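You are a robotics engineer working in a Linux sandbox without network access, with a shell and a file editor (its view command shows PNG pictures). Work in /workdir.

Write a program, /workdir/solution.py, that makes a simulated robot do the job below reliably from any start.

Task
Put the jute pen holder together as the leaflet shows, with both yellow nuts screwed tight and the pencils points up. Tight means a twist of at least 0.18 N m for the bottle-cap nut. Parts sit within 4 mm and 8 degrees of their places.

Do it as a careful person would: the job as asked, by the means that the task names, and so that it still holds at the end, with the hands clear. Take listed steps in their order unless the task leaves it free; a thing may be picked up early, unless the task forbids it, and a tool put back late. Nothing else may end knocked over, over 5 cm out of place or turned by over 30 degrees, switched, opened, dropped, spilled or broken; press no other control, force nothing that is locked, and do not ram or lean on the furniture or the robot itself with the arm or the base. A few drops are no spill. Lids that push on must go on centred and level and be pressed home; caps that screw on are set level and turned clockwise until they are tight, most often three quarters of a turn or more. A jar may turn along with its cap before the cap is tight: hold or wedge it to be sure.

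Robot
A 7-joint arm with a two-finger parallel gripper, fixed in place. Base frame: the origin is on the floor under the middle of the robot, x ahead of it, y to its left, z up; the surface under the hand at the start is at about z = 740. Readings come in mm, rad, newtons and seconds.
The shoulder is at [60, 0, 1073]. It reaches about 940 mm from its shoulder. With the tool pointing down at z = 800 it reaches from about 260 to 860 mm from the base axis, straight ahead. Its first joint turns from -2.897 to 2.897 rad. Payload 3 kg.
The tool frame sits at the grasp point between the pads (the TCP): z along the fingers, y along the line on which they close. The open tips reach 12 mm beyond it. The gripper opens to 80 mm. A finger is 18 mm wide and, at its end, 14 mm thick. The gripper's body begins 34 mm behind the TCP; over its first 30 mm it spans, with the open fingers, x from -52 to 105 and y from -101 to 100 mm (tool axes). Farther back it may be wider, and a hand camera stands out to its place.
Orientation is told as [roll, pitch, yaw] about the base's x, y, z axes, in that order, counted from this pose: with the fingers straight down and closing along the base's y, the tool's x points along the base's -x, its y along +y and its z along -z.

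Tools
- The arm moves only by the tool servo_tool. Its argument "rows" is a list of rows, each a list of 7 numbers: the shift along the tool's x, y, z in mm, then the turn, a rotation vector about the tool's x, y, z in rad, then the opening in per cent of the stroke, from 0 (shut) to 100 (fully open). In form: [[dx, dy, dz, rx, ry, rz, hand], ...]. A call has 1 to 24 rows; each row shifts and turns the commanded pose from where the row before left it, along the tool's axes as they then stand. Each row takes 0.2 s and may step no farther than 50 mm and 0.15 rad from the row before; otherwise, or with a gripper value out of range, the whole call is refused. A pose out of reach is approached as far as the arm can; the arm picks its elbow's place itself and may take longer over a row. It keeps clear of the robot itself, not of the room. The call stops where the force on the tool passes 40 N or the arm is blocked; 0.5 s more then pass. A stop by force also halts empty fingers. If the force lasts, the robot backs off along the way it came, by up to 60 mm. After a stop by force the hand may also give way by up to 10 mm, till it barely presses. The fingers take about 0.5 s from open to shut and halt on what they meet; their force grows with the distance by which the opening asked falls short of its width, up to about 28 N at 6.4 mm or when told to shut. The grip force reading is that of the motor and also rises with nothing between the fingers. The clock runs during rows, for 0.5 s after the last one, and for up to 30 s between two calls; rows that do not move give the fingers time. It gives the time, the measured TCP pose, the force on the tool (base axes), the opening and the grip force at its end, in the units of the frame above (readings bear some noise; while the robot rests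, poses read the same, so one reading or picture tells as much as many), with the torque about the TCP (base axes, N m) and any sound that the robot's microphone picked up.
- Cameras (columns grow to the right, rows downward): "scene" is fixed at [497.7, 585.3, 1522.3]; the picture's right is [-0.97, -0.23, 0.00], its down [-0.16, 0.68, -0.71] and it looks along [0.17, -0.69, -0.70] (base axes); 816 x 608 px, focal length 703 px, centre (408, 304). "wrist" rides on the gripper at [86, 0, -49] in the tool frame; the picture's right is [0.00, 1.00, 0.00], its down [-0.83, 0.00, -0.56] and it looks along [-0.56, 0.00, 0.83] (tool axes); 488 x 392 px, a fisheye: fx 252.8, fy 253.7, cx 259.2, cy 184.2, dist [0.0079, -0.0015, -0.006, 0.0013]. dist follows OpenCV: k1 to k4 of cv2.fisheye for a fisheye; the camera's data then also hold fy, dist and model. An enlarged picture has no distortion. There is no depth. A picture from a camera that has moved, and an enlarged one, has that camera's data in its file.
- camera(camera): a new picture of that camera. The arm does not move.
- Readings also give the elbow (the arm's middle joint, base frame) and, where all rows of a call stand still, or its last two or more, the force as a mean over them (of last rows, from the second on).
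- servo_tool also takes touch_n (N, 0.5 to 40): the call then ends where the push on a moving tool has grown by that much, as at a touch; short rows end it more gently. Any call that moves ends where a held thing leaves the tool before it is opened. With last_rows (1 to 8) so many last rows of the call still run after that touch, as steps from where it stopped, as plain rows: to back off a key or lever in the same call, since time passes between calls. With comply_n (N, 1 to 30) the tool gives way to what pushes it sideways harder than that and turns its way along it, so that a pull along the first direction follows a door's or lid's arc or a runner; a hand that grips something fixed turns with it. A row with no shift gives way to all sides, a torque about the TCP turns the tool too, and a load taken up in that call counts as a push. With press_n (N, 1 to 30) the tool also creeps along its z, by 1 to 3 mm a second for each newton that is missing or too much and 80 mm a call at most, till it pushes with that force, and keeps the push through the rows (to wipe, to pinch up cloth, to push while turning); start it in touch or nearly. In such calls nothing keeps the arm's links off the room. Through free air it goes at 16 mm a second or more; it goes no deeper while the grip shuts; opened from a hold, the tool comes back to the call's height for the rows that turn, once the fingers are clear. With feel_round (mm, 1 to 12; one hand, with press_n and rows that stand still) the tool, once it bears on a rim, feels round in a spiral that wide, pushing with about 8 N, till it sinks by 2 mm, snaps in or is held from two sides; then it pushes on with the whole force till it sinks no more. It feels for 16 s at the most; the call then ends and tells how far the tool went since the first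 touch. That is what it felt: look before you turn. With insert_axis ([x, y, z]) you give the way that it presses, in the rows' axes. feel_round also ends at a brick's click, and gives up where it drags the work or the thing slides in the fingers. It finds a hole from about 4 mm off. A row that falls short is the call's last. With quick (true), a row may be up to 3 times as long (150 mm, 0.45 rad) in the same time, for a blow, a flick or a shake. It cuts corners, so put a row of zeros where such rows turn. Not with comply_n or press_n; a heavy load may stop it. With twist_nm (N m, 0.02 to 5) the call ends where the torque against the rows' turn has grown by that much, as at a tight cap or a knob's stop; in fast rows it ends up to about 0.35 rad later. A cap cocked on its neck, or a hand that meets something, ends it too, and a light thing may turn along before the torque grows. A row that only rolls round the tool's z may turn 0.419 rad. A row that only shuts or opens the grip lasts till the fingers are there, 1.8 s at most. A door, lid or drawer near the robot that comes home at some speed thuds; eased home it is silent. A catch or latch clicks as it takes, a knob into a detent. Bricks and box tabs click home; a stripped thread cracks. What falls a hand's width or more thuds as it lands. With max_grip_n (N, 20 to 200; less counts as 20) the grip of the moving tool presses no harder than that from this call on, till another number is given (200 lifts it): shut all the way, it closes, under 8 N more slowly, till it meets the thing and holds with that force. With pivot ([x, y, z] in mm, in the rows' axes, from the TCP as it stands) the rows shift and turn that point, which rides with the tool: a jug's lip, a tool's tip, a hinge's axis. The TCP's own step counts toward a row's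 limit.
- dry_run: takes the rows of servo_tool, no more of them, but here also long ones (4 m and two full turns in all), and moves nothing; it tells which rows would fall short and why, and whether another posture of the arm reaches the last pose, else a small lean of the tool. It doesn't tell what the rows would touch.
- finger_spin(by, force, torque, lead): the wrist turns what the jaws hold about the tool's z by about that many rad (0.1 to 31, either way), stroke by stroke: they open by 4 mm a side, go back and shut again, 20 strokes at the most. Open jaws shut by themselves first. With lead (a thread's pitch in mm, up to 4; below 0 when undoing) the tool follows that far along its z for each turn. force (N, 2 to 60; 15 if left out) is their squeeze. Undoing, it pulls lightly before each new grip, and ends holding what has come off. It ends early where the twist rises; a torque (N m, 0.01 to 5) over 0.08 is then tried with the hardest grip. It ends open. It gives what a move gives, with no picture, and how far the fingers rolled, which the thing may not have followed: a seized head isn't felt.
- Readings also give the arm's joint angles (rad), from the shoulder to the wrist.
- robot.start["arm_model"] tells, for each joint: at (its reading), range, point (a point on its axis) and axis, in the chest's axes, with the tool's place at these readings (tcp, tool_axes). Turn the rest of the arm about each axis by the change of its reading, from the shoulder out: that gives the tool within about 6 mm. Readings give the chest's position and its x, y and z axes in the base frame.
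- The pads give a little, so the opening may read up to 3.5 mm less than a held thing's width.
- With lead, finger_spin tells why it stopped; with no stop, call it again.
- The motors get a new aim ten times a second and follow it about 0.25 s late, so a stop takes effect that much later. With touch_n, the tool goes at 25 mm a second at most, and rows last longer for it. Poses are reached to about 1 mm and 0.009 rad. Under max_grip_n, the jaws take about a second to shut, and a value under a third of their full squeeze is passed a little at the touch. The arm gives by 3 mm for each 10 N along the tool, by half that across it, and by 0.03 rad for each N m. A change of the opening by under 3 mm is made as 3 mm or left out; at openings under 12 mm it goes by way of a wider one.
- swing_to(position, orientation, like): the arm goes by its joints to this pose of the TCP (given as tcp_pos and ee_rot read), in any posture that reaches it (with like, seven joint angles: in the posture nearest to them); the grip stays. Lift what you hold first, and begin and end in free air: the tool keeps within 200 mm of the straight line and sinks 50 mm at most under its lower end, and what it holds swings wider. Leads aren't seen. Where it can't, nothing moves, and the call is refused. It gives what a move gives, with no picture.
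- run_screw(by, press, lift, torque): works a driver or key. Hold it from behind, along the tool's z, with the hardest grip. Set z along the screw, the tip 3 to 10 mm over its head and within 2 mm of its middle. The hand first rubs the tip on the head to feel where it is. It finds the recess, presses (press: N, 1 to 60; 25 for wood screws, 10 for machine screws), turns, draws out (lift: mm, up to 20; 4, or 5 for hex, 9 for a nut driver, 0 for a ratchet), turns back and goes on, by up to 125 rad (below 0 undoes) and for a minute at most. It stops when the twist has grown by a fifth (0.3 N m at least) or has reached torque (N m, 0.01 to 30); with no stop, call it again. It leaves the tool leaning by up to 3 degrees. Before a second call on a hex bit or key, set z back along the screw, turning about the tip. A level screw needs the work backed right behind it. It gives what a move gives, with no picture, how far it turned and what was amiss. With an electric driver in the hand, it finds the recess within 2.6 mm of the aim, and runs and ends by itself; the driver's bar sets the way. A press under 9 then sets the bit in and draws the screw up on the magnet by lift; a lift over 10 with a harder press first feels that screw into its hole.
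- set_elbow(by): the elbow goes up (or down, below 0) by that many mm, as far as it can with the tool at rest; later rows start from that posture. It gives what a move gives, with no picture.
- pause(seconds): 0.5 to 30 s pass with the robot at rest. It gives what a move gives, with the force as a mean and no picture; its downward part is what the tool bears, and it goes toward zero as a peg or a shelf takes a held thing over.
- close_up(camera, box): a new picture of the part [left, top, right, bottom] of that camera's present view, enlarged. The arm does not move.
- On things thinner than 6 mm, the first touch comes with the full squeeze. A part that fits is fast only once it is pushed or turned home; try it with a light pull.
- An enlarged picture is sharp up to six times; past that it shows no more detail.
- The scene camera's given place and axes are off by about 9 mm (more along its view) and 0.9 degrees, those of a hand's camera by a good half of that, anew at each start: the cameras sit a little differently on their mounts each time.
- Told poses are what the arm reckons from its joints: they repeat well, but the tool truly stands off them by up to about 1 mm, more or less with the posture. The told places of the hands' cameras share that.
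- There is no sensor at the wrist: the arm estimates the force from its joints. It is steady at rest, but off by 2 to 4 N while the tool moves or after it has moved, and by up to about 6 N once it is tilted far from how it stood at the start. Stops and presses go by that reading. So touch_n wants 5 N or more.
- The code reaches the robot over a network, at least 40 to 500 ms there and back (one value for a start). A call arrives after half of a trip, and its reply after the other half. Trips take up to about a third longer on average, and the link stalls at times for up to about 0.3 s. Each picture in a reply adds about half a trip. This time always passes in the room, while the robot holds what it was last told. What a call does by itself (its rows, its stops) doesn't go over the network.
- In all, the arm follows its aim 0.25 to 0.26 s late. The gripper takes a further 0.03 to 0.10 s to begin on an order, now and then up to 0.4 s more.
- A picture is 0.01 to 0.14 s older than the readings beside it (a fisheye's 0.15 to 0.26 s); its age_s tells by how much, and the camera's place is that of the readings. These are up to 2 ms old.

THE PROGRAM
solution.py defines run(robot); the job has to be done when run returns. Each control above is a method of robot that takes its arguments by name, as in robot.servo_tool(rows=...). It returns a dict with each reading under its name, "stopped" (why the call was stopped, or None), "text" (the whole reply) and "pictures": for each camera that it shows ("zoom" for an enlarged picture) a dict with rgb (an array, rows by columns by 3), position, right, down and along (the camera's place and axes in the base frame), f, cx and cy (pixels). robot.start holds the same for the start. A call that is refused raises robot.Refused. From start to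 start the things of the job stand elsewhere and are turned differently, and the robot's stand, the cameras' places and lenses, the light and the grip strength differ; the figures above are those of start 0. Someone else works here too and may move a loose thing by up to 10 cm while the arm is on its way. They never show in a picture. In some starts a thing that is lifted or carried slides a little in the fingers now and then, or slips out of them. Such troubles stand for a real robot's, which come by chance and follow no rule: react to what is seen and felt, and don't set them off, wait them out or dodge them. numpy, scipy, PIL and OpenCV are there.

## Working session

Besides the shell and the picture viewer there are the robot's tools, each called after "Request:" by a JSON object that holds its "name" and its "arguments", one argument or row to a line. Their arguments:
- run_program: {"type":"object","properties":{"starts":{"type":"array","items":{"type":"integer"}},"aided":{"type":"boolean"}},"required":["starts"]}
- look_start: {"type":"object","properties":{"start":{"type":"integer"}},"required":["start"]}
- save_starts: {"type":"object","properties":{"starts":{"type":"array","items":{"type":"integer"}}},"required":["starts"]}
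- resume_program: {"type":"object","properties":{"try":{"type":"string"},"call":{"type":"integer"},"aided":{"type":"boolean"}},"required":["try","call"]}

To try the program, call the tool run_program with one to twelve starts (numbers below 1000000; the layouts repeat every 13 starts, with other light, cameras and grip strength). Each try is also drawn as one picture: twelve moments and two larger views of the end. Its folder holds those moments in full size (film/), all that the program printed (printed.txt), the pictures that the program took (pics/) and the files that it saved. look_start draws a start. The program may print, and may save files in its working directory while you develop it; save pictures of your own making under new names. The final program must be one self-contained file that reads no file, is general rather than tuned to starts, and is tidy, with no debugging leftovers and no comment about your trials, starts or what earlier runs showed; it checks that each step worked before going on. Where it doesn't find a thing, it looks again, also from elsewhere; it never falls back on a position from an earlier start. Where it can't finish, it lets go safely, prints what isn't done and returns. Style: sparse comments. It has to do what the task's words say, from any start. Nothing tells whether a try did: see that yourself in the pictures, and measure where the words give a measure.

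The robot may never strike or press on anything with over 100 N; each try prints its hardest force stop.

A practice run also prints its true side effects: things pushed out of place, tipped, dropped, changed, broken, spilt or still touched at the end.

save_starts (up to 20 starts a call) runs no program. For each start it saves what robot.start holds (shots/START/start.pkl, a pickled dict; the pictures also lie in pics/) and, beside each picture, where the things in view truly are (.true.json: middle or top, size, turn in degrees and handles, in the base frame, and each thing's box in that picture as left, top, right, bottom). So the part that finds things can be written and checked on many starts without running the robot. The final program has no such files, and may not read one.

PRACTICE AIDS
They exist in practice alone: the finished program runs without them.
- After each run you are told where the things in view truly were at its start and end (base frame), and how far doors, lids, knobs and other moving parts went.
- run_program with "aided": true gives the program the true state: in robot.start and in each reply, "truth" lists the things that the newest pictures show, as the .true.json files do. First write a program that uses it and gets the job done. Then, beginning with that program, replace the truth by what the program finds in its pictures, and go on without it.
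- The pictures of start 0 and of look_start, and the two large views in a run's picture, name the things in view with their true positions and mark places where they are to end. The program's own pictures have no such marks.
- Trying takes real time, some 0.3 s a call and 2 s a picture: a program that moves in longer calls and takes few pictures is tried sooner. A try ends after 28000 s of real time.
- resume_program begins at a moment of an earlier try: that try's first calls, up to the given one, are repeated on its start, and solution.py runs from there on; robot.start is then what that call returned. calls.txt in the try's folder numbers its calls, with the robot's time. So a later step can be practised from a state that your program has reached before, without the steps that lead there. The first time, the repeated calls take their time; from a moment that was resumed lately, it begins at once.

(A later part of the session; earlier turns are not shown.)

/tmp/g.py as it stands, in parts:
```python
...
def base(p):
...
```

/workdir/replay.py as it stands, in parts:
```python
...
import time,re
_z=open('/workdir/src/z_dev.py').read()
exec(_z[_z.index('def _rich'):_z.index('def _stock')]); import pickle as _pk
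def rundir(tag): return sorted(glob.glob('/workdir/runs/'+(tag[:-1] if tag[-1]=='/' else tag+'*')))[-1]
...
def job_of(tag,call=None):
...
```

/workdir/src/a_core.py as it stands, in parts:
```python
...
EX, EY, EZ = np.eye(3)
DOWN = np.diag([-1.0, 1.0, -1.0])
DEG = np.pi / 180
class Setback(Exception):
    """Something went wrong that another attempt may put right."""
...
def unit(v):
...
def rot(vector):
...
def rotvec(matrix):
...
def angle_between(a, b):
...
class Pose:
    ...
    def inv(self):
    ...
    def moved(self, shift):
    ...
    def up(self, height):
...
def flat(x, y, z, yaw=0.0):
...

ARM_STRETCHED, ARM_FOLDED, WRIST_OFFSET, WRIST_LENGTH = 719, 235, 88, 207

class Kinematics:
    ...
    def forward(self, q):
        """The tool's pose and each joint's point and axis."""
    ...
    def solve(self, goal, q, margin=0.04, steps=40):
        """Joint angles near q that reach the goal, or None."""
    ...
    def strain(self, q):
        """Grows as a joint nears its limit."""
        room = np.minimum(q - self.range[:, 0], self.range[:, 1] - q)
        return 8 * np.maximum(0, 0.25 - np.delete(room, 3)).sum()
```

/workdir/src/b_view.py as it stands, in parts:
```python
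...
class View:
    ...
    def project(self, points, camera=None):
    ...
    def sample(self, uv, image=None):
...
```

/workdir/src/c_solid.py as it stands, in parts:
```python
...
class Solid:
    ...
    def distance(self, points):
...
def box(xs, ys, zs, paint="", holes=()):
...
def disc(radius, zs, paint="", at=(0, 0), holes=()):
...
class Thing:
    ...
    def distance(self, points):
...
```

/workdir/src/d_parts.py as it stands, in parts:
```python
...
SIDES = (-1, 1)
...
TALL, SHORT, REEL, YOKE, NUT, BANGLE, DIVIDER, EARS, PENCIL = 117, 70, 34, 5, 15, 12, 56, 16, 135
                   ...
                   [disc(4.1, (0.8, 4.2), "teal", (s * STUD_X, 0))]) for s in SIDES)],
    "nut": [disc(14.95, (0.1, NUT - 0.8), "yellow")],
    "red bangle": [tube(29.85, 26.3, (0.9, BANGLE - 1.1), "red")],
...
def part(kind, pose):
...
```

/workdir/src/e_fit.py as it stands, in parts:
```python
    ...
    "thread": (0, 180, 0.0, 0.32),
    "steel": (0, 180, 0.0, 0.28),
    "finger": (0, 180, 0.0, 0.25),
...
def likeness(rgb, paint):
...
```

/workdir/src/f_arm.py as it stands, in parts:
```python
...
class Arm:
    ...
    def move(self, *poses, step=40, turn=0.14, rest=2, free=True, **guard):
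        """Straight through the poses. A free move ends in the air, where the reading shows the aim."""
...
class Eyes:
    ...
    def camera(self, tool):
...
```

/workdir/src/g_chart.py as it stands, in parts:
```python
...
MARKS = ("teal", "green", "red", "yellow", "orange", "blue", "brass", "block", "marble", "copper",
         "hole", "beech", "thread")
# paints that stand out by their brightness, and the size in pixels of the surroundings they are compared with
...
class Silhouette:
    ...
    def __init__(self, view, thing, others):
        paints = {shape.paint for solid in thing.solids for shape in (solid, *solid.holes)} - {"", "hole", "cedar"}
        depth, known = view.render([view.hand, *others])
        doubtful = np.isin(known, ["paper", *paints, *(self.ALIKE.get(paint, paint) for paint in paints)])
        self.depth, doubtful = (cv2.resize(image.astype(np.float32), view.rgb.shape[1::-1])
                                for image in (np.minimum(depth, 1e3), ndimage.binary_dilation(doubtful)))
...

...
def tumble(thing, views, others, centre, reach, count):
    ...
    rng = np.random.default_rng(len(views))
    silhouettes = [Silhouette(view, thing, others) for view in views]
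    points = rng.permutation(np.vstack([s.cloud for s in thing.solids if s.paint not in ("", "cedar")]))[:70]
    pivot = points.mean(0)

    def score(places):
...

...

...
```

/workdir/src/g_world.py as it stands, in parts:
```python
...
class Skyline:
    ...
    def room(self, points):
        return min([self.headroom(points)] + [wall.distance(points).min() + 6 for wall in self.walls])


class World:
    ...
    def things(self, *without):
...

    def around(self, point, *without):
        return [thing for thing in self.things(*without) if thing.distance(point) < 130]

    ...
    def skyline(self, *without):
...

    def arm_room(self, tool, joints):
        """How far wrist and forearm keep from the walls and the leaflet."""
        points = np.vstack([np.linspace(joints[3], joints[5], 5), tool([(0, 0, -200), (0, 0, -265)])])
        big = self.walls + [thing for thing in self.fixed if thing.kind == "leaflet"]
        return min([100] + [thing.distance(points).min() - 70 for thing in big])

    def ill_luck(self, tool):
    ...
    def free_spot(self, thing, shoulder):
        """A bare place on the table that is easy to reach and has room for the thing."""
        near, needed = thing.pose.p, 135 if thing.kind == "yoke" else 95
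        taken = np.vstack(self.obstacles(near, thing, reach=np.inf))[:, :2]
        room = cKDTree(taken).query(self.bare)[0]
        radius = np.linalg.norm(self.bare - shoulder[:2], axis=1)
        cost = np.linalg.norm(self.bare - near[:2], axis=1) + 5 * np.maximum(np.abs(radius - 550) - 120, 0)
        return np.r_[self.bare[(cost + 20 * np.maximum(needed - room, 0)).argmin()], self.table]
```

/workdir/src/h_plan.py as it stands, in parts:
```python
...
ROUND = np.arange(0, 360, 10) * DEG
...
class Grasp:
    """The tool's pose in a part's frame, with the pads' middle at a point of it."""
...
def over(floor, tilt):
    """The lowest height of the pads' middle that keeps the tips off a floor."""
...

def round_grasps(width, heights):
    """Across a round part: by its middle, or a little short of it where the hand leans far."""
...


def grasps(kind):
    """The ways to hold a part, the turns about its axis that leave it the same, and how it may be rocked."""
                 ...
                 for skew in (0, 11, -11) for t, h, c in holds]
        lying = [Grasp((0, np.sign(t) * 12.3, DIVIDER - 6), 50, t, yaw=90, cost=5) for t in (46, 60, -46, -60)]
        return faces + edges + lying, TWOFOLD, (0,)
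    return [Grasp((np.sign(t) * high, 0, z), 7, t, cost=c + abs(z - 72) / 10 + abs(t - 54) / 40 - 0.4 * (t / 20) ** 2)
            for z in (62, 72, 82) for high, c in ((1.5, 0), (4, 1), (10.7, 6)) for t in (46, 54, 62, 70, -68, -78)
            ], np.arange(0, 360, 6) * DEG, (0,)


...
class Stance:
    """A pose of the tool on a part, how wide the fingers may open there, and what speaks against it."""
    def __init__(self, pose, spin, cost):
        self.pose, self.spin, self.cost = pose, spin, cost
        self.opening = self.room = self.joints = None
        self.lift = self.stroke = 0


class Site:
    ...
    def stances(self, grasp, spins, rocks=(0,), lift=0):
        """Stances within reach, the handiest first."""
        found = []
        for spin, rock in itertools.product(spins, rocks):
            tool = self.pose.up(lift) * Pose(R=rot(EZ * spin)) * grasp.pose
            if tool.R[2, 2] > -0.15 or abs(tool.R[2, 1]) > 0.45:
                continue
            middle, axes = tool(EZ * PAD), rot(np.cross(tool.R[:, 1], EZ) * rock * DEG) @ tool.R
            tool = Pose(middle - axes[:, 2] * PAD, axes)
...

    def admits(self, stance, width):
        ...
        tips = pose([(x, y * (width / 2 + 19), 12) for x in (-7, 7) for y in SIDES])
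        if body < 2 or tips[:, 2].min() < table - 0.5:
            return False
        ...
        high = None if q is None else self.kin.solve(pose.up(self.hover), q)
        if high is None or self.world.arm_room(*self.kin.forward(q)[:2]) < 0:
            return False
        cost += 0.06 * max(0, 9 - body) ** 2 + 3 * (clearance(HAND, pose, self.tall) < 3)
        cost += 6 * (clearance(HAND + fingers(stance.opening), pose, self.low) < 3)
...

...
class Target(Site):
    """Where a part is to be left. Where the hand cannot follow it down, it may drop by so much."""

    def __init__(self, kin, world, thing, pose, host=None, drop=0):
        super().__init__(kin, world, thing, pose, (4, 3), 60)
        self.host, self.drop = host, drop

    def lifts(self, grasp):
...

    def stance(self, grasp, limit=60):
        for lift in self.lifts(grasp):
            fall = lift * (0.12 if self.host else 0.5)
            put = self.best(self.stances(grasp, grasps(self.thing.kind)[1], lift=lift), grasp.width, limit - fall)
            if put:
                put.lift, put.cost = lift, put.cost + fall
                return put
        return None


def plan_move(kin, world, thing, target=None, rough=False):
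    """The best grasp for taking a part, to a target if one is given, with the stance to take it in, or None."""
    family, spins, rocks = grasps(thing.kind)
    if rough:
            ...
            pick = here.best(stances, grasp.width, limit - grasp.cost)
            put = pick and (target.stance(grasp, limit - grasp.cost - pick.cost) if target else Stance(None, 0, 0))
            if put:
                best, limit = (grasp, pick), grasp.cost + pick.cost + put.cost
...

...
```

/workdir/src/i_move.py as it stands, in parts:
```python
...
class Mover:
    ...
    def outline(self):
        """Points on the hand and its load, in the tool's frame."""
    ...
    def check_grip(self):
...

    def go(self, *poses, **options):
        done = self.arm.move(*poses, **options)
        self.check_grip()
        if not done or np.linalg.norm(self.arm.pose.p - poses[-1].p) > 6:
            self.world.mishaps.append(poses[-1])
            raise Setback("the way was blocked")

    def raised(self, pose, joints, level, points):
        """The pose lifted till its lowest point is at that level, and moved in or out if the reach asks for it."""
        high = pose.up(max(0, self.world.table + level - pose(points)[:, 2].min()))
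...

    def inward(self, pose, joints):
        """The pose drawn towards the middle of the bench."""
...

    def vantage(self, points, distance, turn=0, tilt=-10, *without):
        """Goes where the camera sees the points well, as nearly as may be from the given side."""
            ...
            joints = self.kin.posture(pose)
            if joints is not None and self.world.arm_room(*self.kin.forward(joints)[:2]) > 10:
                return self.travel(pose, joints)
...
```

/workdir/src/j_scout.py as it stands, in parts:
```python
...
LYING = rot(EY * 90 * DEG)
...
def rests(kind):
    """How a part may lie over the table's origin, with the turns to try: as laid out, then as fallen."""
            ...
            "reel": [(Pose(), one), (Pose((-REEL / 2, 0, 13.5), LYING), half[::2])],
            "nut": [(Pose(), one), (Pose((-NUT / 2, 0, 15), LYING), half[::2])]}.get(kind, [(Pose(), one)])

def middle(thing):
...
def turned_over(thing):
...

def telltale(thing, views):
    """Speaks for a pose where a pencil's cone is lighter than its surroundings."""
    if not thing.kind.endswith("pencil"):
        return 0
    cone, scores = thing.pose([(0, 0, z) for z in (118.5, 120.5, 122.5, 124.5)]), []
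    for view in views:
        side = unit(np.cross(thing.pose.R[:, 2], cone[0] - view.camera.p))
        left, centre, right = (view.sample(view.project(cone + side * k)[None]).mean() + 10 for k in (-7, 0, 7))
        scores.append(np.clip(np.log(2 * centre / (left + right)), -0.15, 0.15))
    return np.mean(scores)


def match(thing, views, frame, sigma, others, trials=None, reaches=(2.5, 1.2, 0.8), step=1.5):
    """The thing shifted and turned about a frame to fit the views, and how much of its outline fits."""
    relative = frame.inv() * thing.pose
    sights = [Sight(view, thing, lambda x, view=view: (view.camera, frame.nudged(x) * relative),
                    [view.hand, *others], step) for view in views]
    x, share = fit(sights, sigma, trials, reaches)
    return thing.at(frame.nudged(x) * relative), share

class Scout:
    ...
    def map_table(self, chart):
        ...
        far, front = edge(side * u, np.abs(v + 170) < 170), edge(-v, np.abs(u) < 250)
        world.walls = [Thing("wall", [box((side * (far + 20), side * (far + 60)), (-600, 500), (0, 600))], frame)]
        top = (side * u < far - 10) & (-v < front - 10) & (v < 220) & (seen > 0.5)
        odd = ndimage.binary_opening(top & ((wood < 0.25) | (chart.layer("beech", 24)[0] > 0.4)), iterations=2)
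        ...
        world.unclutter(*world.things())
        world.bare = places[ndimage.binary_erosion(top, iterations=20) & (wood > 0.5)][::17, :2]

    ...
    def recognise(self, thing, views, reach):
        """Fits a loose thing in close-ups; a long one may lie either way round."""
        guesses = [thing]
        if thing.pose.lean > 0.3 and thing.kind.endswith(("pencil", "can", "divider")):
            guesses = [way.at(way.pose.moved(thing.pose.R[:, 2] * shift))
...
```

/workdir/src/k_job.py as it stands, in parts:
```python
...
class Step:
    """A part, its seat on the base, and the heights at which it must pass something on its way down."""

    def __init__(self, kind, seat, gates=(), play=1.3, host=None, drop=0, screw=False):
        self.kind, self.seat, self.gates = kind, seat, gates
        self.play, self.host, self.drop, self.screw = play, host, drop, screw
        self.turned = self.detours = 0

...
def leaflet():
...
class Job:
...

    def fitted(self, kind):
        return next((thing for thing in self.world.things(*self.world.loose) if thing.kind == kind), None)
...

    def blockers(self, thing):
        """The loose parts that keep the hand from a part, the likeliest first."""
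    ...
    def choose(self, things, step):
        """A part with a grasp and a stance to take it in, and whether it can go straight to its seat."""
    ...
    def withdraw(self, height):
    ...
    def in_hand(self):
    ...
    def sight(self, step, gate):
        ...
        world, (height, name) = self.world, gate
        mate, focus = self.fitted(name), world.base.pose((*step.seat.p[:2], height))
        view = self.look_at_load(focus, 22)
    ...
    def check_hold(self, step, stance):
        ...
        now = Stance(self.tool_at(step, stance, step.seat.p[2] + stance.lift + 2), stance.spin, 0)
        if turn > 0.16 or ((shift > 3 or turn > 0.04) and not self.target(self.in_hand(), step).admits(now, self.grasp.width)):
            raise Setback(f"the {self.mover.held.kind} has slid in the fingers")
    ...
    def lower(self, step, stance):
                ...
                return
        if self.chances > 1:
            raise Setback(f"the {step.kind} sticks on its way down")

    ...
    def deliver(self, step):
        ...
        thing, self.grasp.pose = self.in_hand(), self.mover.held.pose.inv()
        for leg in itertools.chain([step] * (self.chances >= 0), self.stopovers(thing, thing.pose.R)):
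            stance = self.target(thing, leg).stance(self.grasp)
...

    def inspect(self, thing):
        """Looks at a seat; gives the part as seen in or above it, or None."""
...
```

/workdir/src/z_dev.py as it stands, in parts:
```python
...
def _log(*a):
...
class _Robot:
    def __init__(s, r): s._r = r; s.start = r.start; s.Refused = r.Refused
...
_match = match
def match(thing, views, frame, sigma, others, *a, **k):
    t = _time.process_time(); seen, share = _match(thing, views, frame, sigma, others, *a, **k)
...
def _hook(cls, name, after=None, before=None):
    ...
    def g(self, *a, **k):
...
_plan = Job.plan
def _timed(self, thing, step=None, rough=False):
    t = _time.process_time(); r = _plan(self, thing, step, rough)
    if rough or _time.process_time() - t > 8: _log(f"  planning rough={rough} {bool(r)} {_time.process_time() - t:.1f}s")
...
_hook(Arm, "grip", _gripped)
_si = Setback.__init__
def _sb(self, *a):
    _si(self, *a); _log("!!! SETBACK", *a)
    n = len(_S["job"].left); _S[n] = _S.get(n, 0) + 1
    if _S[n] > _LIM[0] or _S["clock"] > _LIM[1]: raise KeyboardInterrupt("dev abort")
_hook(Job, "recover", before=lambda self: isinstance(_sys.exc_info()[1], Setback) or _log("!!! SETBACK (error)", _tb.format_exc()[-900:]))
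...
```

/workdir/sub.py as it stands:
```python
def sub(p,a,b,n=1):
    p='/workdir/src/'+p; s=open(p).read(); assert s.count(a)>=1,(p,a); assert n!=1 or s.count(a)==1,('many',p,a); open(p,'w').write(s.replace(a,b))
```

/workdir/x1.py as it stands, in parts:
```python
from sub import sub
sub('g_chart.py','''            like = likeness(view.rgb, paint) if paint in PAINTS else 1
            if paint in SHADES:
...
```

View /workdir/v/a.png

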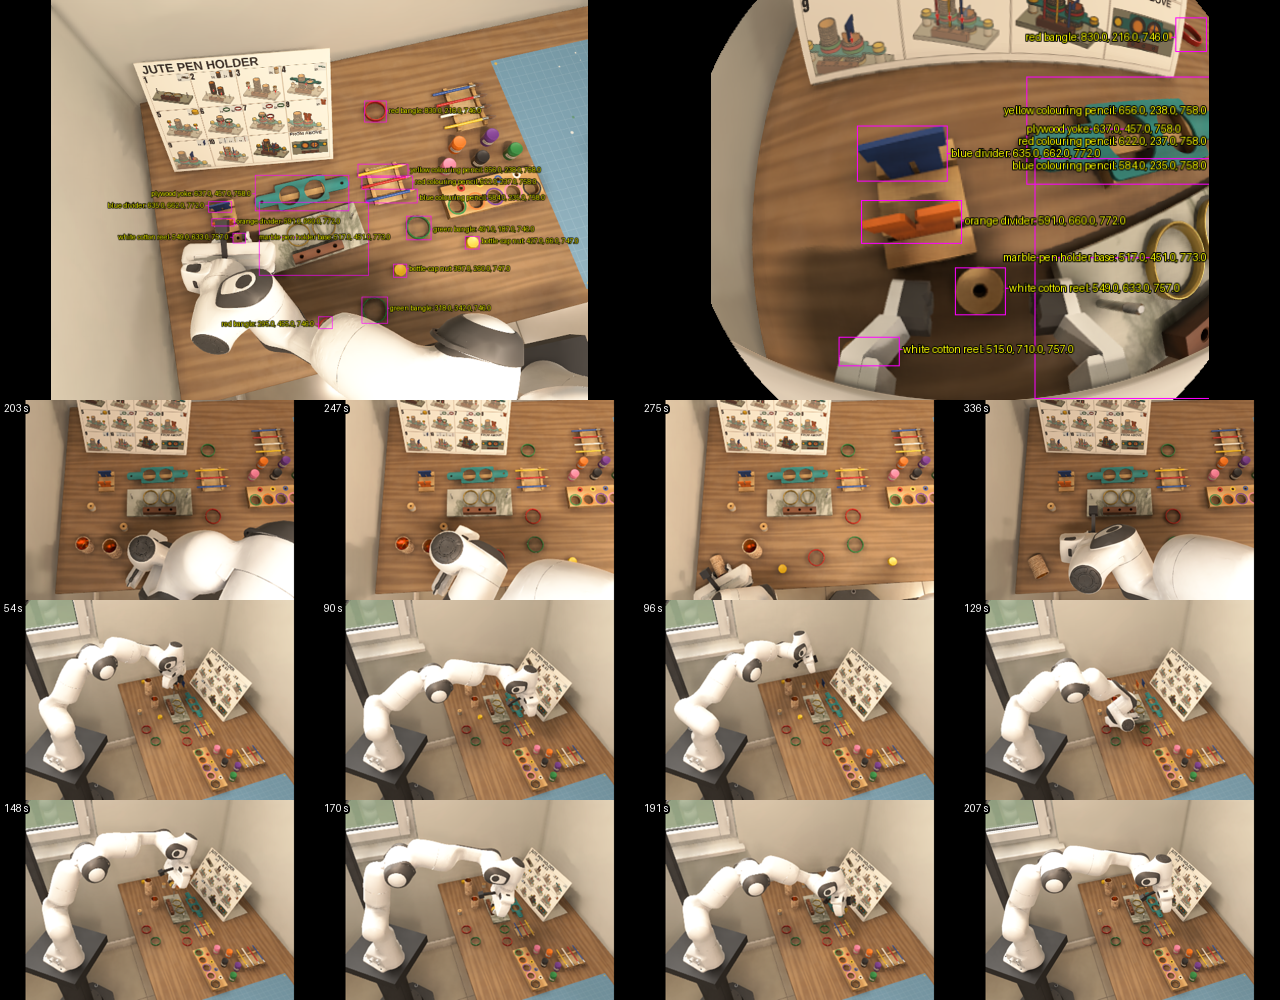

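```bash
cd /workdir && python - <<'E'
from sub import sub
sub('a_core.py','''        """Grows as a joint nears its limit."""
        room = np.minimum(q - self.range[:, 0], self.range[:, 1] - q)
        return 8 * np.maximum(0, 0.25 - np.delete(room, 3)).sum()
''','''        """Grows as a joint nears its limit or the wrist straightens."""
        room = np.minimum(q - self.range[:, 0], self.range[:, 1] - q)
        return 8 * np.maximum(0, 0.25 - np.delete(room, 3)).sum() + 4 * max(0, 0.35 - abs(q[5]))

    def limbs(self, q):
        """Middles of balls that cover elbow, forearm and wrist."""
        tool, points, axes = self.forward(q)
        elbow, wrist = points[3], points[5]
        return np.vstack([np.linspace(elbow, wrist, 5), elbow + np.outer(SIDES, 60 * axes[3]),
                          np.linspace((elbow + wrist) / 2 + 50 * axes[5], wrist + 72 * axes[5], 3),
                          tool([(0, 0, -200), (0, 0, -250)])])
''')
sub('a_core.py','ARM_STRETCHED, ARM_FOLDED, WRIST_OFFSET, WRIST_LENGTH = 719, 235, 88, 207','ARM_STRETCHED, ARM_FOLDED, ARM_RADIUS, WRIST_OFFSET, WRIST_LENGTH = 719, 235, 62, 88, 207')
sub('g_world.py','''    def arm_room(self, tool, joints):
        """How far wrist and forearm keep from the walls and the leaflet."""
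        points = np.vstack([np.linspace(joints[3], joints[5], 5), tool([(0, 0, -200), (0, 0, -265)])])
        big = self.walls + [thing for thing in self.fixed if thing.kind == "leaflet"]
        return min([100] + [thing.distance(points).min() - 70 for thing in big])
''','''    def arm_room(self, limbs):
        """How far the arm keeps from the walls and the leaflet."""
        big = self.walls + [thing for thing in self.fixed if thing.kind == "leaflet"]
        return min([100] + [thing.distance(limbs).min() - ARM_RADIUS for thing in big])
''')
sub('g_world.py','''wall.distance(points).min() + 6 for''','''wall.distance(points).min() - 8 for''')
sub('g_world.py','''        room = cKDTree(taken).query(self.bare)[0]
''','''        places = np.column_stack([self.bare, np.full(len(self.bare), self.table)])
        room = np.min([cKDTree(taken).query(self.bare)[0], *(wall.distance(places) - 110 for wall in self.walls)], 0)
''')
sub('g_world.py','''        return np.r_[self.bare[(cost + 20 * np.maximum(needed - room, 0)).argmin()], self.table]''','''        return places[(cost + 0.5 * np.maximum(needed - room, 0) ** 2).argmin()]''')
sub('g_world.py','135 if thing.kind == "yoke" else 95','160 if thing.kind == "yoke" else 105')
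sub('h_plan.py','''        if high is None or self.world.arm_room(*self.kin.forward(q)[:2]) < 0:
            return False
''','''        elbow_room = -1 if high is None else min(self.world.arm_room(self.kin.limbs(joints)) for joints in (q, high))
        if elbow_room < 0:
            return False
        cost += 0.1 * max(0, 30 - elbow_room)
''')
sub('i_move.py','self.world.arm_room(*self.kin.forward(joints)[:2]) > 10','self.world.arm_room(self.kin.limbs(joints)) > 15')
sub('j_scout.py','''        world.walls = [Thing("wall", [box((side * (far + 20), side * (far + 60)), (-600, 500), (0, 600))], frame)]
''','''        wall = box((side * (far + 20), side * (far + 60)), (-1000, 500), (0, 700))
        sill = box((side * (far - 50), side * (far + 20)), (-1000, -front), (270, 350))
        world.walls = [Thing("wall", [wall, sill], frame)]
''')
sub('j_scout.py','iterations=20','iterations=26')
s=open('src/i_move.py').read()
a=s.index('    def go('); b=s.index('    def raised(')
s=s[:a]+'''    def go(self, *poses, **options):
        arm = self.arm
        unhindered = arm.move(*poses, **options) or "blocked" in arm.reading["stopped"]
        self.check_grip()
        if not unhindered or np.linalg.norm(arm.pose.p - poses[-1].p) > 6 or angle_between(arm.pose, poses[-1]) > 0.2:
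            self.world.mishaps.append(poses[-1])
            raise Setback("the way was blocked")

'''+s[b:]
a=s.index('    def inward('); b=s.index('    def vantage(')
s=s[:a]+'''    def inward(self, pose, joints, distance):
        """The pose drawn towards the middle of the bench."""
        pose = pose.moved(unit((self.world.middle - pose.p) * (1, 1, 0)) * distance)
        return pose, None if joints is None else self.kin.solve(pose, joints)

    def margin(self, a, b, sky, points):
        """By how much a swing between two postures has more room than it needs. Near its ends it needs little."""
        share = np.linspace(0, 1, int(np.abs(b - a).max() / 0.05) + 2)
        rooms = np.array([min(sky.room(self.kin.forward(q)[0](points)), self.world.arm_room(self.kin.limbs(q)))
                          for q in a + np.outer(share, b - a)])
        return (rooms - np.minimum(12, np.minimum(rooms[0] + 50 * share, rooms[-1] + 50 * share[::-1]) - 1)).min()

    def route(self, goal, joints, sky, points):
        """Ways out from the hand's place and from the goal, between whose ends the arm can swing."""
        tops = [thing.points()[:, 2].max() - self.world.table for thing in self.world.loose]
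        best, most = None, -12
        for detours in ((0, 0), (0, 110), (110, 0), (110, 110), (220, 220)):
            for level in range(int(max([50] + tops)) + 20, 340, 20):
                ends = self.raised(self.arm.pose, self.arm.joints, level, points), self.raised(goal, joints, level, points)
                (first, a), (last, b) = (self.inward(*end, detour) for end, detour in zip(ends, detours))
                if a is None or b is None:
                    continue
                headroom = min(sky.headroom(pose.moved((end.p - pose.p) * share)(points))
                               for pose, (end, _) in zip((first, last), ends) for share in np.linspace(0, 1, 8))
                margin = min(headroom - 12, self.margin(a, b, sky, points)) if headroom > 0 else -99
                if margin > most + 1 or margin > 0:
                    best, most = ([ends[0][0], first], b, ends[1][0]), margin
                if margin > 0:
                    return best
        if not best:
            raise Setback("no free way was found")
        return best

    def swing(self, joints):
        """By the joints; a swing that bows out far goes in halves, so that its path is known."""
        arm = self.arm
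        path = [self.kin.forward(q)[0] for q in np.linspace(arm.joints, joints, 13)]
        bow = np.array([pose.p for pose in path]) - np.linspace(path[0].p, path[-1].p, 13)
        if bow[:, 2].min() < -35 or np.linalg.norm(bow, axis=1).max() > 130:
            self.swing((arm.joints + joints) / 2)
            path = path[6:]
        if not arm.swing(path[-1], joints):
            self.go(*path[1:])
        self.check_grip()
        if np.linalg.norm(arm.pose.p - path[-1].p) > 15:
            raise Setback("the way was blocked")

    def travel(self, goal, joints=None, opening=None):
        arm = self.arm
        joints = self.kin.posture(goal) if joints is None else self.kin.solve(goal, joints)
        self.world.mishaps.append(goal)
        if joints is None:
            raise Setback("a place is out of reach")
        sky, points, start = self.world.skyline(), self.outline(), arm.pose
        turn = rotvec(start.R.T @ goal.R)
        line = [Pose(start.p + (goal.p - start.p) * t, start.R @ rot(turn * t)) for t in np.linspace(0, 1, 12)]
        rooms = [sky.room(pose(points)) for pose in line]
        slight = np.linalg.norm((goal.p - start.p)[:2]) < 8 and np.linalg.norm(turn) < 0.05
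        if np.abs(joints - arm.joints).max() > 0.5 or (min(rooms) < 12 and not slight):
            for _ in range(3):
                way_up, posture, over_goal = self.route(goal, joints, sky, points)
                expected = self.kin.solve(way_up[-1], arm.joints)
                if np.linalg.norm(way_up[-1].p - arm.pose.p) > 3:
                    self.go(*way_up, step=30, rest=0)
                if expected is None or np.abs(expected - arm.joints).max() < 0.12:
                    break
            self.swing(posture)
            if np.linalg.norm(over_goal.p - arm.pose.p) > 20:
                self.go(over_goal, step=30, rest=0)
        arm.opening = arm.opening if self.held else opening or arm.opening
        self.go(goal, step=25)
        self.world.mishaps.remove(goal)

'''+s[b:]
open('src/i_move.py','w').write(s)

# nut underside
sub('d_parts.py','''"nut": [disc(14.95, (0.1, NUT - 0.8), "yellow")],''','''"nut": [disc(14.95, (0.3, NUT - 0.8), "yellow"), disc(13.1, (0.1, 0.3), "insert")],''')
sub('e_fit.py','''    "steel":''','''    "insert": (0, 180, 0.0, 0.32),
    "steel":''')
sub('g_chart.py','"hole", "beech", "thread")','"hole", "beech", "thread", "insert")')
sub('g_chart.py','{"", "hole", "cedar"}','{"", "hole", "cedar", "insert"}')
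sub('g_chart.py','not in ("", "cedar")','not in ("", "cedar", "insert")')
sub('j_scout.py','''            "nut": [(Pose(), one), (Pose((-NUT / 2, 0, 15), LYING), half[::2])]}''','''            "nut": [(Pose(), one), (Pose((-NUT / 2, 0, 15), LYING), half[::2]), (Pose(EZ * NUT, DOWN), one)]
            }''')
s=open('src/j_scout.py').read()
a=s.index('def telltale('); b=s.index('def match(')
s=s[:a]+'''def telltale(thing, views):
    """Speaks for a pose where a pencil's cone is lighter than its surroundings, or a nut's top alone is yellow."""
    scores = []
    for view in views:
        sight = unit(middle(thing) - view.camera.p)
        if thing.kind.endswith("pencil"):
            cone = thing.pose([(0, 0, z) for z in (118.5, 120.5, 122.5, 124.5)])
            side = unit(np.cross(thing.pose.R[:, 2], sight))
            left, centre, right = (view.sample(view.project(cone + side * k)[None]).mean() + 10 for k in (-7, 0, 7))
            scores.append(np.clip(np.log(2 * centre / (left + right)), -0.15, 0.15))
        elif thing.kind == "nut" and abs(sight @ thing.pose.R[:, 2]) > 0.2:
            top = sight @ thing.pose.R[:, 2] < 0
            face = thing.pose([(8 * np.cos(angle), 8 * np.sin(angle), NUT * top) for angle in ROUND])
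            yellow = likeness(view.sample(view.project(face)[None]), "yellow").mean()
            scores.append(0.3 * (yellow if top else 1 - yellow) - 0.3)
    return np.mean(scores or 0)


'''+s[b:]
open('src/j_scout.py','w').write(s)
sub('j_scout.py','''        guesses = [thing]
''','''        guesses = [thing, turned_over(thing)] if thing.kind == "nut" and telltale(thing, views) < -0.15 else [thing]
''')

# several targets at once
sub('h_plan.py','''    def __init__(self, kin, world, thing, pose, host=None, drop=0):
        super().__init__(kin, world, thing, pose, (4, 3), 60)
        self.host, self.drop = host, drop
''','''    def __init__(self, kin, world, thing, step):
        super().__init__(kin, world, thing, world.base.pose * step.seat, (4, 3), 60)
        self.step, self.host, self.drop = step, world.mounted(step.host), step.drop
        self.spins = grasps(thing.kind)[1]
''')
sub('h_plan.py','''    def stance(self, grasp, limit=60):
        for lift in self.lifts(grasp):
            fall = lift * (0.12 if self.host else 0.5)
            put = self.best(self.stances(grasp, grasps(self.thing.kind)[1], lift=lift), grasp.width, limit - fall)
            if put:
                put.lift, put.cost = lift, put.cost + fall
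                return put
        return None


def plan_move(kin, world, thing, target=None, rough=False):
    """The best grasp for taking a part, to a target if one is given, with the stance to take it in, or None."""
''','''    def stance(self, grasp, limit):
        for lift in self.lifts(grasp):
            extra = self.step.cost + lift * (0.12 if self.host else 0.5)
            put = extra < limit and self.best(self.stances(grasp, self.spins, lift=lift), grasp.width, limit - extra)
            if put:
                put.step, put.lift, put.cost = self.step, lift, put.cost + extra
                return put
        return None


def plan_put(targets, grasp, limit=90):
    """The best stance for leaving a part at one of these targets, or None."""
    best = None
    for target in targets:
        best = target.stance(grasp, best.cost - 0.3 if best else limit) or best
    return best


def plan_move(kin, world, thing, targets=(), rough=False):
    """The best grasp for taking a part, to one of the targets if any are given, with its stance, or None."""
''')
sub('h_plan.py','''            put = pick and (target.stance(grasp, limit - grasp.cost - pick.cost) if target else Stance(None, 0, 0))
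''','''            put = pick and (plan_put(targets, grasp, limit - grasp.cost - pick.cost) if targets else Stance(None, 0, 0))
''')
sub('h_plan.py','self.opening = self.room = self.joints = None','self.opening = self.room = self.joints = self.step = None')
sub('h_plan.py','''        for spin, rock in itertools.product(spins, rocks):
            tool = self.pose.up(lift) * Pose(R=rot(EZ * spin)) * grasp.pose
            if tool.R[2, 2] > -0.15 or abs(tool.R[2, 1]) > 0.45:
                continue
''','''        rises = self.pose.R[2] @ Rotation.from_rotvec(np.outer(spins, EZ)).as_matrix() @ grasp.pose.R
        for spin, rock in itertools.product(spins[(rises[:, 2] < -0.15) & (np.abs(rises[:, 1]) < 0.45)], rocks):
            tool = self.pose.up(lift) * Pose(R=rot(EZ * spin)) * grasp.pose
''')
sub('g_world.py','''    def around(self''','''    def mounted(self, kind):
        return next((thing for thing in (self.base, *self.fitted) if thing.kind == kind), None)

    def around(self''')
sub('k_job.py','''host=None, drop=0, screw=False):
        self.kind, self.seat, self.gates = kind, seat, gates
        self.play, self.host, self.drop, self.screw = play, host, drop, screw
''','''host=None, drop=0, screw=False, cost=0):
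        self.kind, self.seat, self.gates = kind, seat, gates
        self.play, self.host, self.drop, self.screw, self.cost = play, host, drop, screw, cost
''')
s=open('src/k_job.py').read()
a=s.index('    def fitted('); b=s.index('    def blockers(')
s=s[:a]+'''    def targets(self, thing, steps):
        return [Target(self.arm.kin, self.world, thing, step) for step in steps]

    def stopovers(self, thing, *attitudes):
        """Where a part can be left to get a better grip on it: upright if possible, else lying, else as given."""
        world, kind = self.world, thing.kind
        spot, sky, to_base = world.free_spot(thing, self.arm.kin.shoulder), world.skyline(thing), world.base.pose.inv()
        found = [Step(kind, to_base * self.scout.frame.up(16))] if kind == "yoke" else []
        steady = [rest.R for rest, _ in rests(kind)[:1 if kind.endswith(("yoke", "pencil")) else 2]]
        for rank, attitude in enumerate(steady + list(attitudes)):
            alike = len(grasps(kind)[1]) > 2 and attitude[2, 2] > 0.999
            for yaw in ROUND[::36 if alike else 5]:
                turn = rot(EZ * yaw) @ attitude
                points = part(kind, Pose(R=turn)).points()
                place = spot - (*points[:, :2].mean(0), points[:, 2].min() - 0.5)
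                if kind != "yoke" or sky.headroom(points + place) > 0:
                    found.append(Step(kind, to_base * Pose(place, turn), drop=12, cost=12 * rank + 8 * (kind == "yoke")))
        return found

    # ------------------------------------------------------------ taking

    def plan(self, thing, *steps, rough=False):
        return plan_move(self.arm.kin, self.world, thing, self.targets(thing, steps), rough)

    def plan_aside(self, thing):
        return self.plan(thing, *self.stopovers(thing))

'''+s[b:]
a=s.index('        for leg in itertools.chain('); b=s.index('    def inspect(')
s=s[:a]+'''        stance = self.chances >= 0 and plan_put(self.targets(thing, [step]), self.grasp)
        stance = stance or plan_put(self.targets(thing, self.stopovers(thing, thing.pose.R)), self.grasp)
        if not stance:
            self.chances = 1
            raise Setback(f"there is no way to put the {thing.kind} down")
        thing, height = self.place(stance.step, stance)
        step.detours += 1
        if stance.step is step or np.sin(2 * thing.pose.lean) > 0.02:
            self.astray = thing
        else:
            self.world.loose.append(thing)
        self.withdraw(height)

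'''+s[b:]
s=s.replace('self.fitted(name)','world.mounted(name)').replace('self.target(self.in_hand(), step).admits','self.targets(self.in_hand(), [step])[0].admits')
s=s.replace('''        if self.chances > 1:
''','''        if self.chances > 1 and step.gates:
''')
open('src/k_job.py','w').write(s)
sub('z_dev.py','''def _timed(self, thing, step=None, rough=False):
    t = _time.process_time(); r = _plan(self, thing, step, rough)''','''def _timed(self, thing, *steps, rough=False):
    t = _time.process_time(); r = _plan(self, thing, *steps, rough=rough)''')
sub('z_dev.py','''_si = Setback.__init__''','''_hook(Arm, "swing", lambda self, r, pose, q: r and np.abs(q - self.joints).max() > 0.08 and _log("      SWING posture off", (self.joints - q).round(2)))
_si = Setback.__init__''')
sub('z_dev.py','''    _si(self, *a); _log("!!! SETBACK", *a)
''','''    _si(self, *a); _log("!!! SETBACK", *a)
    if "way" in a[0] or "reach" in a[0] or "met" in a[0]: _log("      at", _S["job"].arm.pose.p, "q", _S["job"].arm.joints)
''')
E
cat > t_lie.py <<'E'
exec(open('mock.py').read())
np.set_printoptions(precision=1,suppress=True,linewidth=200)
kinds=sys.argv[2:]; rng=np.random.default_rng(0)
runs=[r.split('/')[-1]+'/' for r in sorted(glob.glob('runs/019_*')) if r[-2:] in ('41','42','44','45','46','47','48','49')]
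for kind in kinds:
  out=[]
  for n in range(int(sys.argv[1])):
    tag=runs[n%len(runs)]
    calls=[int(l[1:5]) for l in open(rundir(tag)+'/log.txt') if '=== STEP fit the '+kind.rstrip('2') in l]
    job=job_of(tag,max(calls[0],int(sorted(glob.glob(rundir(tag)+'/state*'))[0][-8:-4]))); w=job.world; step=job.left[0]; k=step.kind
    w.loose=[t for t in w.loose if t.kind!=k]
    while True:
        th=part(k,job.scout.frame*flat(rng.uniform(-300,300),rng.uniform(-370,20),0,rng.uniform(0,7))*rests(k)[2 if kind[-1]=='2' else min(1,len(rests(k))-1)][0])
        if min(o.distance(th.points()).min() for o in w.things())>1 and np.linalg.norm(th.pose.p[:2])<880: break
    w.loose.append(th); t=time.time(); rough=[]
    p0=Job.plan
    def plan(self,*a,**kw): rough.append(kw.get('rough',False)); return p0(self,*a,**kw)
    Job.plan=plan
    try: t2,g,st,direct=job.choose([th],step); r=('D' if direct else 'B' if t2 is not th else 'R' if rough[-1] else 'A')+f'{g.cost+st.cost:.0f}'
    except Setback: r='FAIL'+str(job.scout.frame.inv()(middle(th))[:2])+tag
    Job.plan=p0
    out.append(f'{r}({time.time()-t:.0f}s)')
  print(kind,' '.join(out),flush=True)
E
export OMP_NUM_THREADS=1; (python t_lie.py 12 "red pencil" "orange divider" "blue divider" yoke > /tmp/o1 2>&1 &) ; python t_lie.py 12 "short can" "tall can" reel nut nut2 "red bangle"; sleep 20; cat /tmp/o1
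```

```text
short can R6(8s) D2(0s) D2(1s) D2(0s) R4(5s) D2(0s) R4(5s) D2(0s) R4(3s) D7(1s) R7(1s) D2(1s)
tall can D2(0s) D6(2s) D3(1s) D3(1s) D3(0s) R4(2s) D3(1s) D2(0s) D2(1s) R4(0s) D3(0s) D4(1s)
reel D6(2s) R4(3s) D11(1s) D5(2s) D5(2s) D6(2s) D6(2s) R4(0s) D7(2s) D5(2s) R7(8s) R4(0s)
nut R5(3s) D7(1s) R8(21s) D9(1s) D6(1s) D5(1s) D10(1s) D7(2s) R5(15s) R7(11s) R4(3s) R8(14s)
nut2 R12(12s) A7(2s) R6(3s) A7(1s) A8(1s) A7(3s) R7(3s) A8(3s) A7(3s) A7(2s) A7(3s) A7(2s)
red bangle D0(4s) D0(7s) D0(4s) D0(5s) D0(5s) D0(5s) D2(7s) D0(4s) D0(4s) D0(5s) D1(5s) D0(11s)
red pencil R6(1s) R7(0s) R8(1s) R8(1s) R7(1s) R6(1s) R6(1s) R5(0s) R6(0s) R7(1s) R7(1s) R7(1s)
orange divider R9(1s) R6(1s) R18(1s) R9(1s) R7(1s) R9(1s) R5(1s) R7(1s) R7(1s) R8(1s) R7(1s) R8(1s)
blue divider R6(1s) R6(1s) R7(1s) R7(1s) R10(2s) R5(1s) R8(1s) R6(1s) R7(1s) R8(1s) R7(1s) R5(1s)
yoke D4(0s) D4(0s) D5(1s) D5(1s) D4(0s) D6(1s) D4(0s) D8(0s) D4(1s) D3(1s) D5(1s) D4(1s)
```

```bash
cd /workdir && python - <<'E'
from sub import sub
sub('h_plan.py','''        lying = [Grasp((0, np.sign(t) * 12.3, DIVIDER - 6), 50, t, yaw=90, cost=5) for t in (46, 60, -46, -60)]
''','''        lying = [Grasp((0, off_table(2, t), DIVIDER - 8), 50, t, yaw=90, cost=3) for t in (56, 66, -44, -54, -66)]
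''')
sub('h_plan.py','''    return [Grasp((np.sign(t) * high, 0, z), 7, t, cost=c + abs(z - 72) / 10 + abs(t - 54) / 40 - 0.4 * (t / 20) ** 2)
            for z in (62, 72, 82) for high, c in ((1.5, 0), (4, 1), (10.7, 6)) for t in (46, 54, 62, 70, -68, -78)
            ], np.arange(0, 360, 6) * DEG, (0,)
''','''    return [Grasp((x, 0, z), 7, t, cost=c + abs(z - 72) / 10 + abs(t - 54) / 40 - 0.4 * (t / 20) ** 2)
            for z in (62, 72, 82) for t in (46, 54, 62, 70, -68, -78)
            for x, c in ((0, 0), (-3 * np.sign(t), 1), (off_table(3.5, t), 6))], np.arange(0, 360, 6) * DEG, (0,)
''')
sub('h_plan.py','''def round_grasps(''','''def off_table(height, tilt):
    """The pads' offset from a thin part that lies on its side, with the tips just bearing on the table."""
    return np.sign(tilt) * (height - over(-3, 90 - abs(tilt)))


def round_grasps(''')
sub('h_plan.py','tips[:, 2].min() < table - 0.5','tips[:, 2].min() < table - 1.5')
E
export OMP_NUM_THREADS=1; (python t_lie.py 16 "red pencil" "blue pencil" > /tmp/o1 2>&1 &) ; python t_lie.py 16  "orange divider" "blue divider"; sleep 10; cat /tmp/o1
```

```text
orange divider R7(1s) A7(1s) R8(1s) R10(1s) R8(2s) A8(1s) A10(1s) A9(1s) R7(1s) A8(1s) R8(1s) A8(1s) A7(1s) A7(1s) A11(1s) B3(2s)
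blue divider D7(0s) D9(0s) R8(1s) R7(1s) A17(1s) D6(0s) D10(0s) D8(0s) R7(1s) R7(1s) D9(0s) D7(0s) D9(0s) D6(0s) D7(0s) D7(0s)
red pencil D7(5s) R6(0s) D10(2s) R8(2s) R6(1s) D10(1s) D7(0s) D6(2s) D7(6s) R5(1s) D10(1s) D13(2s) R6(0s) D7(1s) D6(1s) D13(0s)
blue pencil D10(0s) D7(0s) D6(0s) D7(0s) R10(1s) D13(1s) D6(0s) D6(0s) D6(0s) D6(0s) D7(0s) D7(0s) D9(1s) D8(0s) R6(1s) D6(0s)
```

```bash
cd /workdir && ls && wc -l src/*.py && cat build.sh
```

```text
an.py
build.sh
cal.pkl
dev.py
exp0.py
exp1.py
exp2.py
exp3.py
false.pkl
im2.py
ims.py
layouts.pkl
mock.py
mont.py
pics
replay.py
runs
shots
solution.py
src
src_bak1
src_bak2
src_bak3
src_bak4
src_bak5
start0
sub.py
survey_load.py
survey_load2.py
t1.py
t_cal.py
t_cal2.py
t_clut.py
t_col.py
t_det.py
t_dim.py
t_dim2.py
t_false.py
t_fing.py
t_hand.py
t_hit.py
t_lie.py
t_map.py
t_marg.py
t_plan.py
t_reel.py
t_route.py
t_tum.py
t_y.py
tab.py
tl.py
v
x1.py
x_lay.py
   174 src/a_core.py
    65 src/b_view.py
   140 src/c_solid.py
    87 src/d_parts.py
   213 src/e_fit.py
   142 src/f_arm.py
   136 src/g_chart.py
    87 src/g_world.py
   268 src/h_plan.py
   132 src/i_move.py
   369 src/j_scout.py
   471 src/k_job.py
   165 src/z_dev.py
  2449 total
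#!/bin/bash
# build.sh [state.pkl|-] [experiment.py]
cd /workdir; cat src/[a-x]_*.py src/z_dev.py > solution.py
if [ -n "$1" ] && [ "$1" != "-" ]; then python - "$1" >> solution.py <<'P'
import sys,base64,zlib,re
print('_RESUME=(%d,%r)'%(int(re.findall(r'state(\d+)',sys.argv[1])[0]),base64.b64encode(zlib.compress(open(sys.argv[1],'rb').read())).decode()))
P
fi
[ -n "$2" ] && cat "$2" >> solution.py
python -c "import ast;ast.parse(open('/workdir/solution.py').read())" && echo built
```

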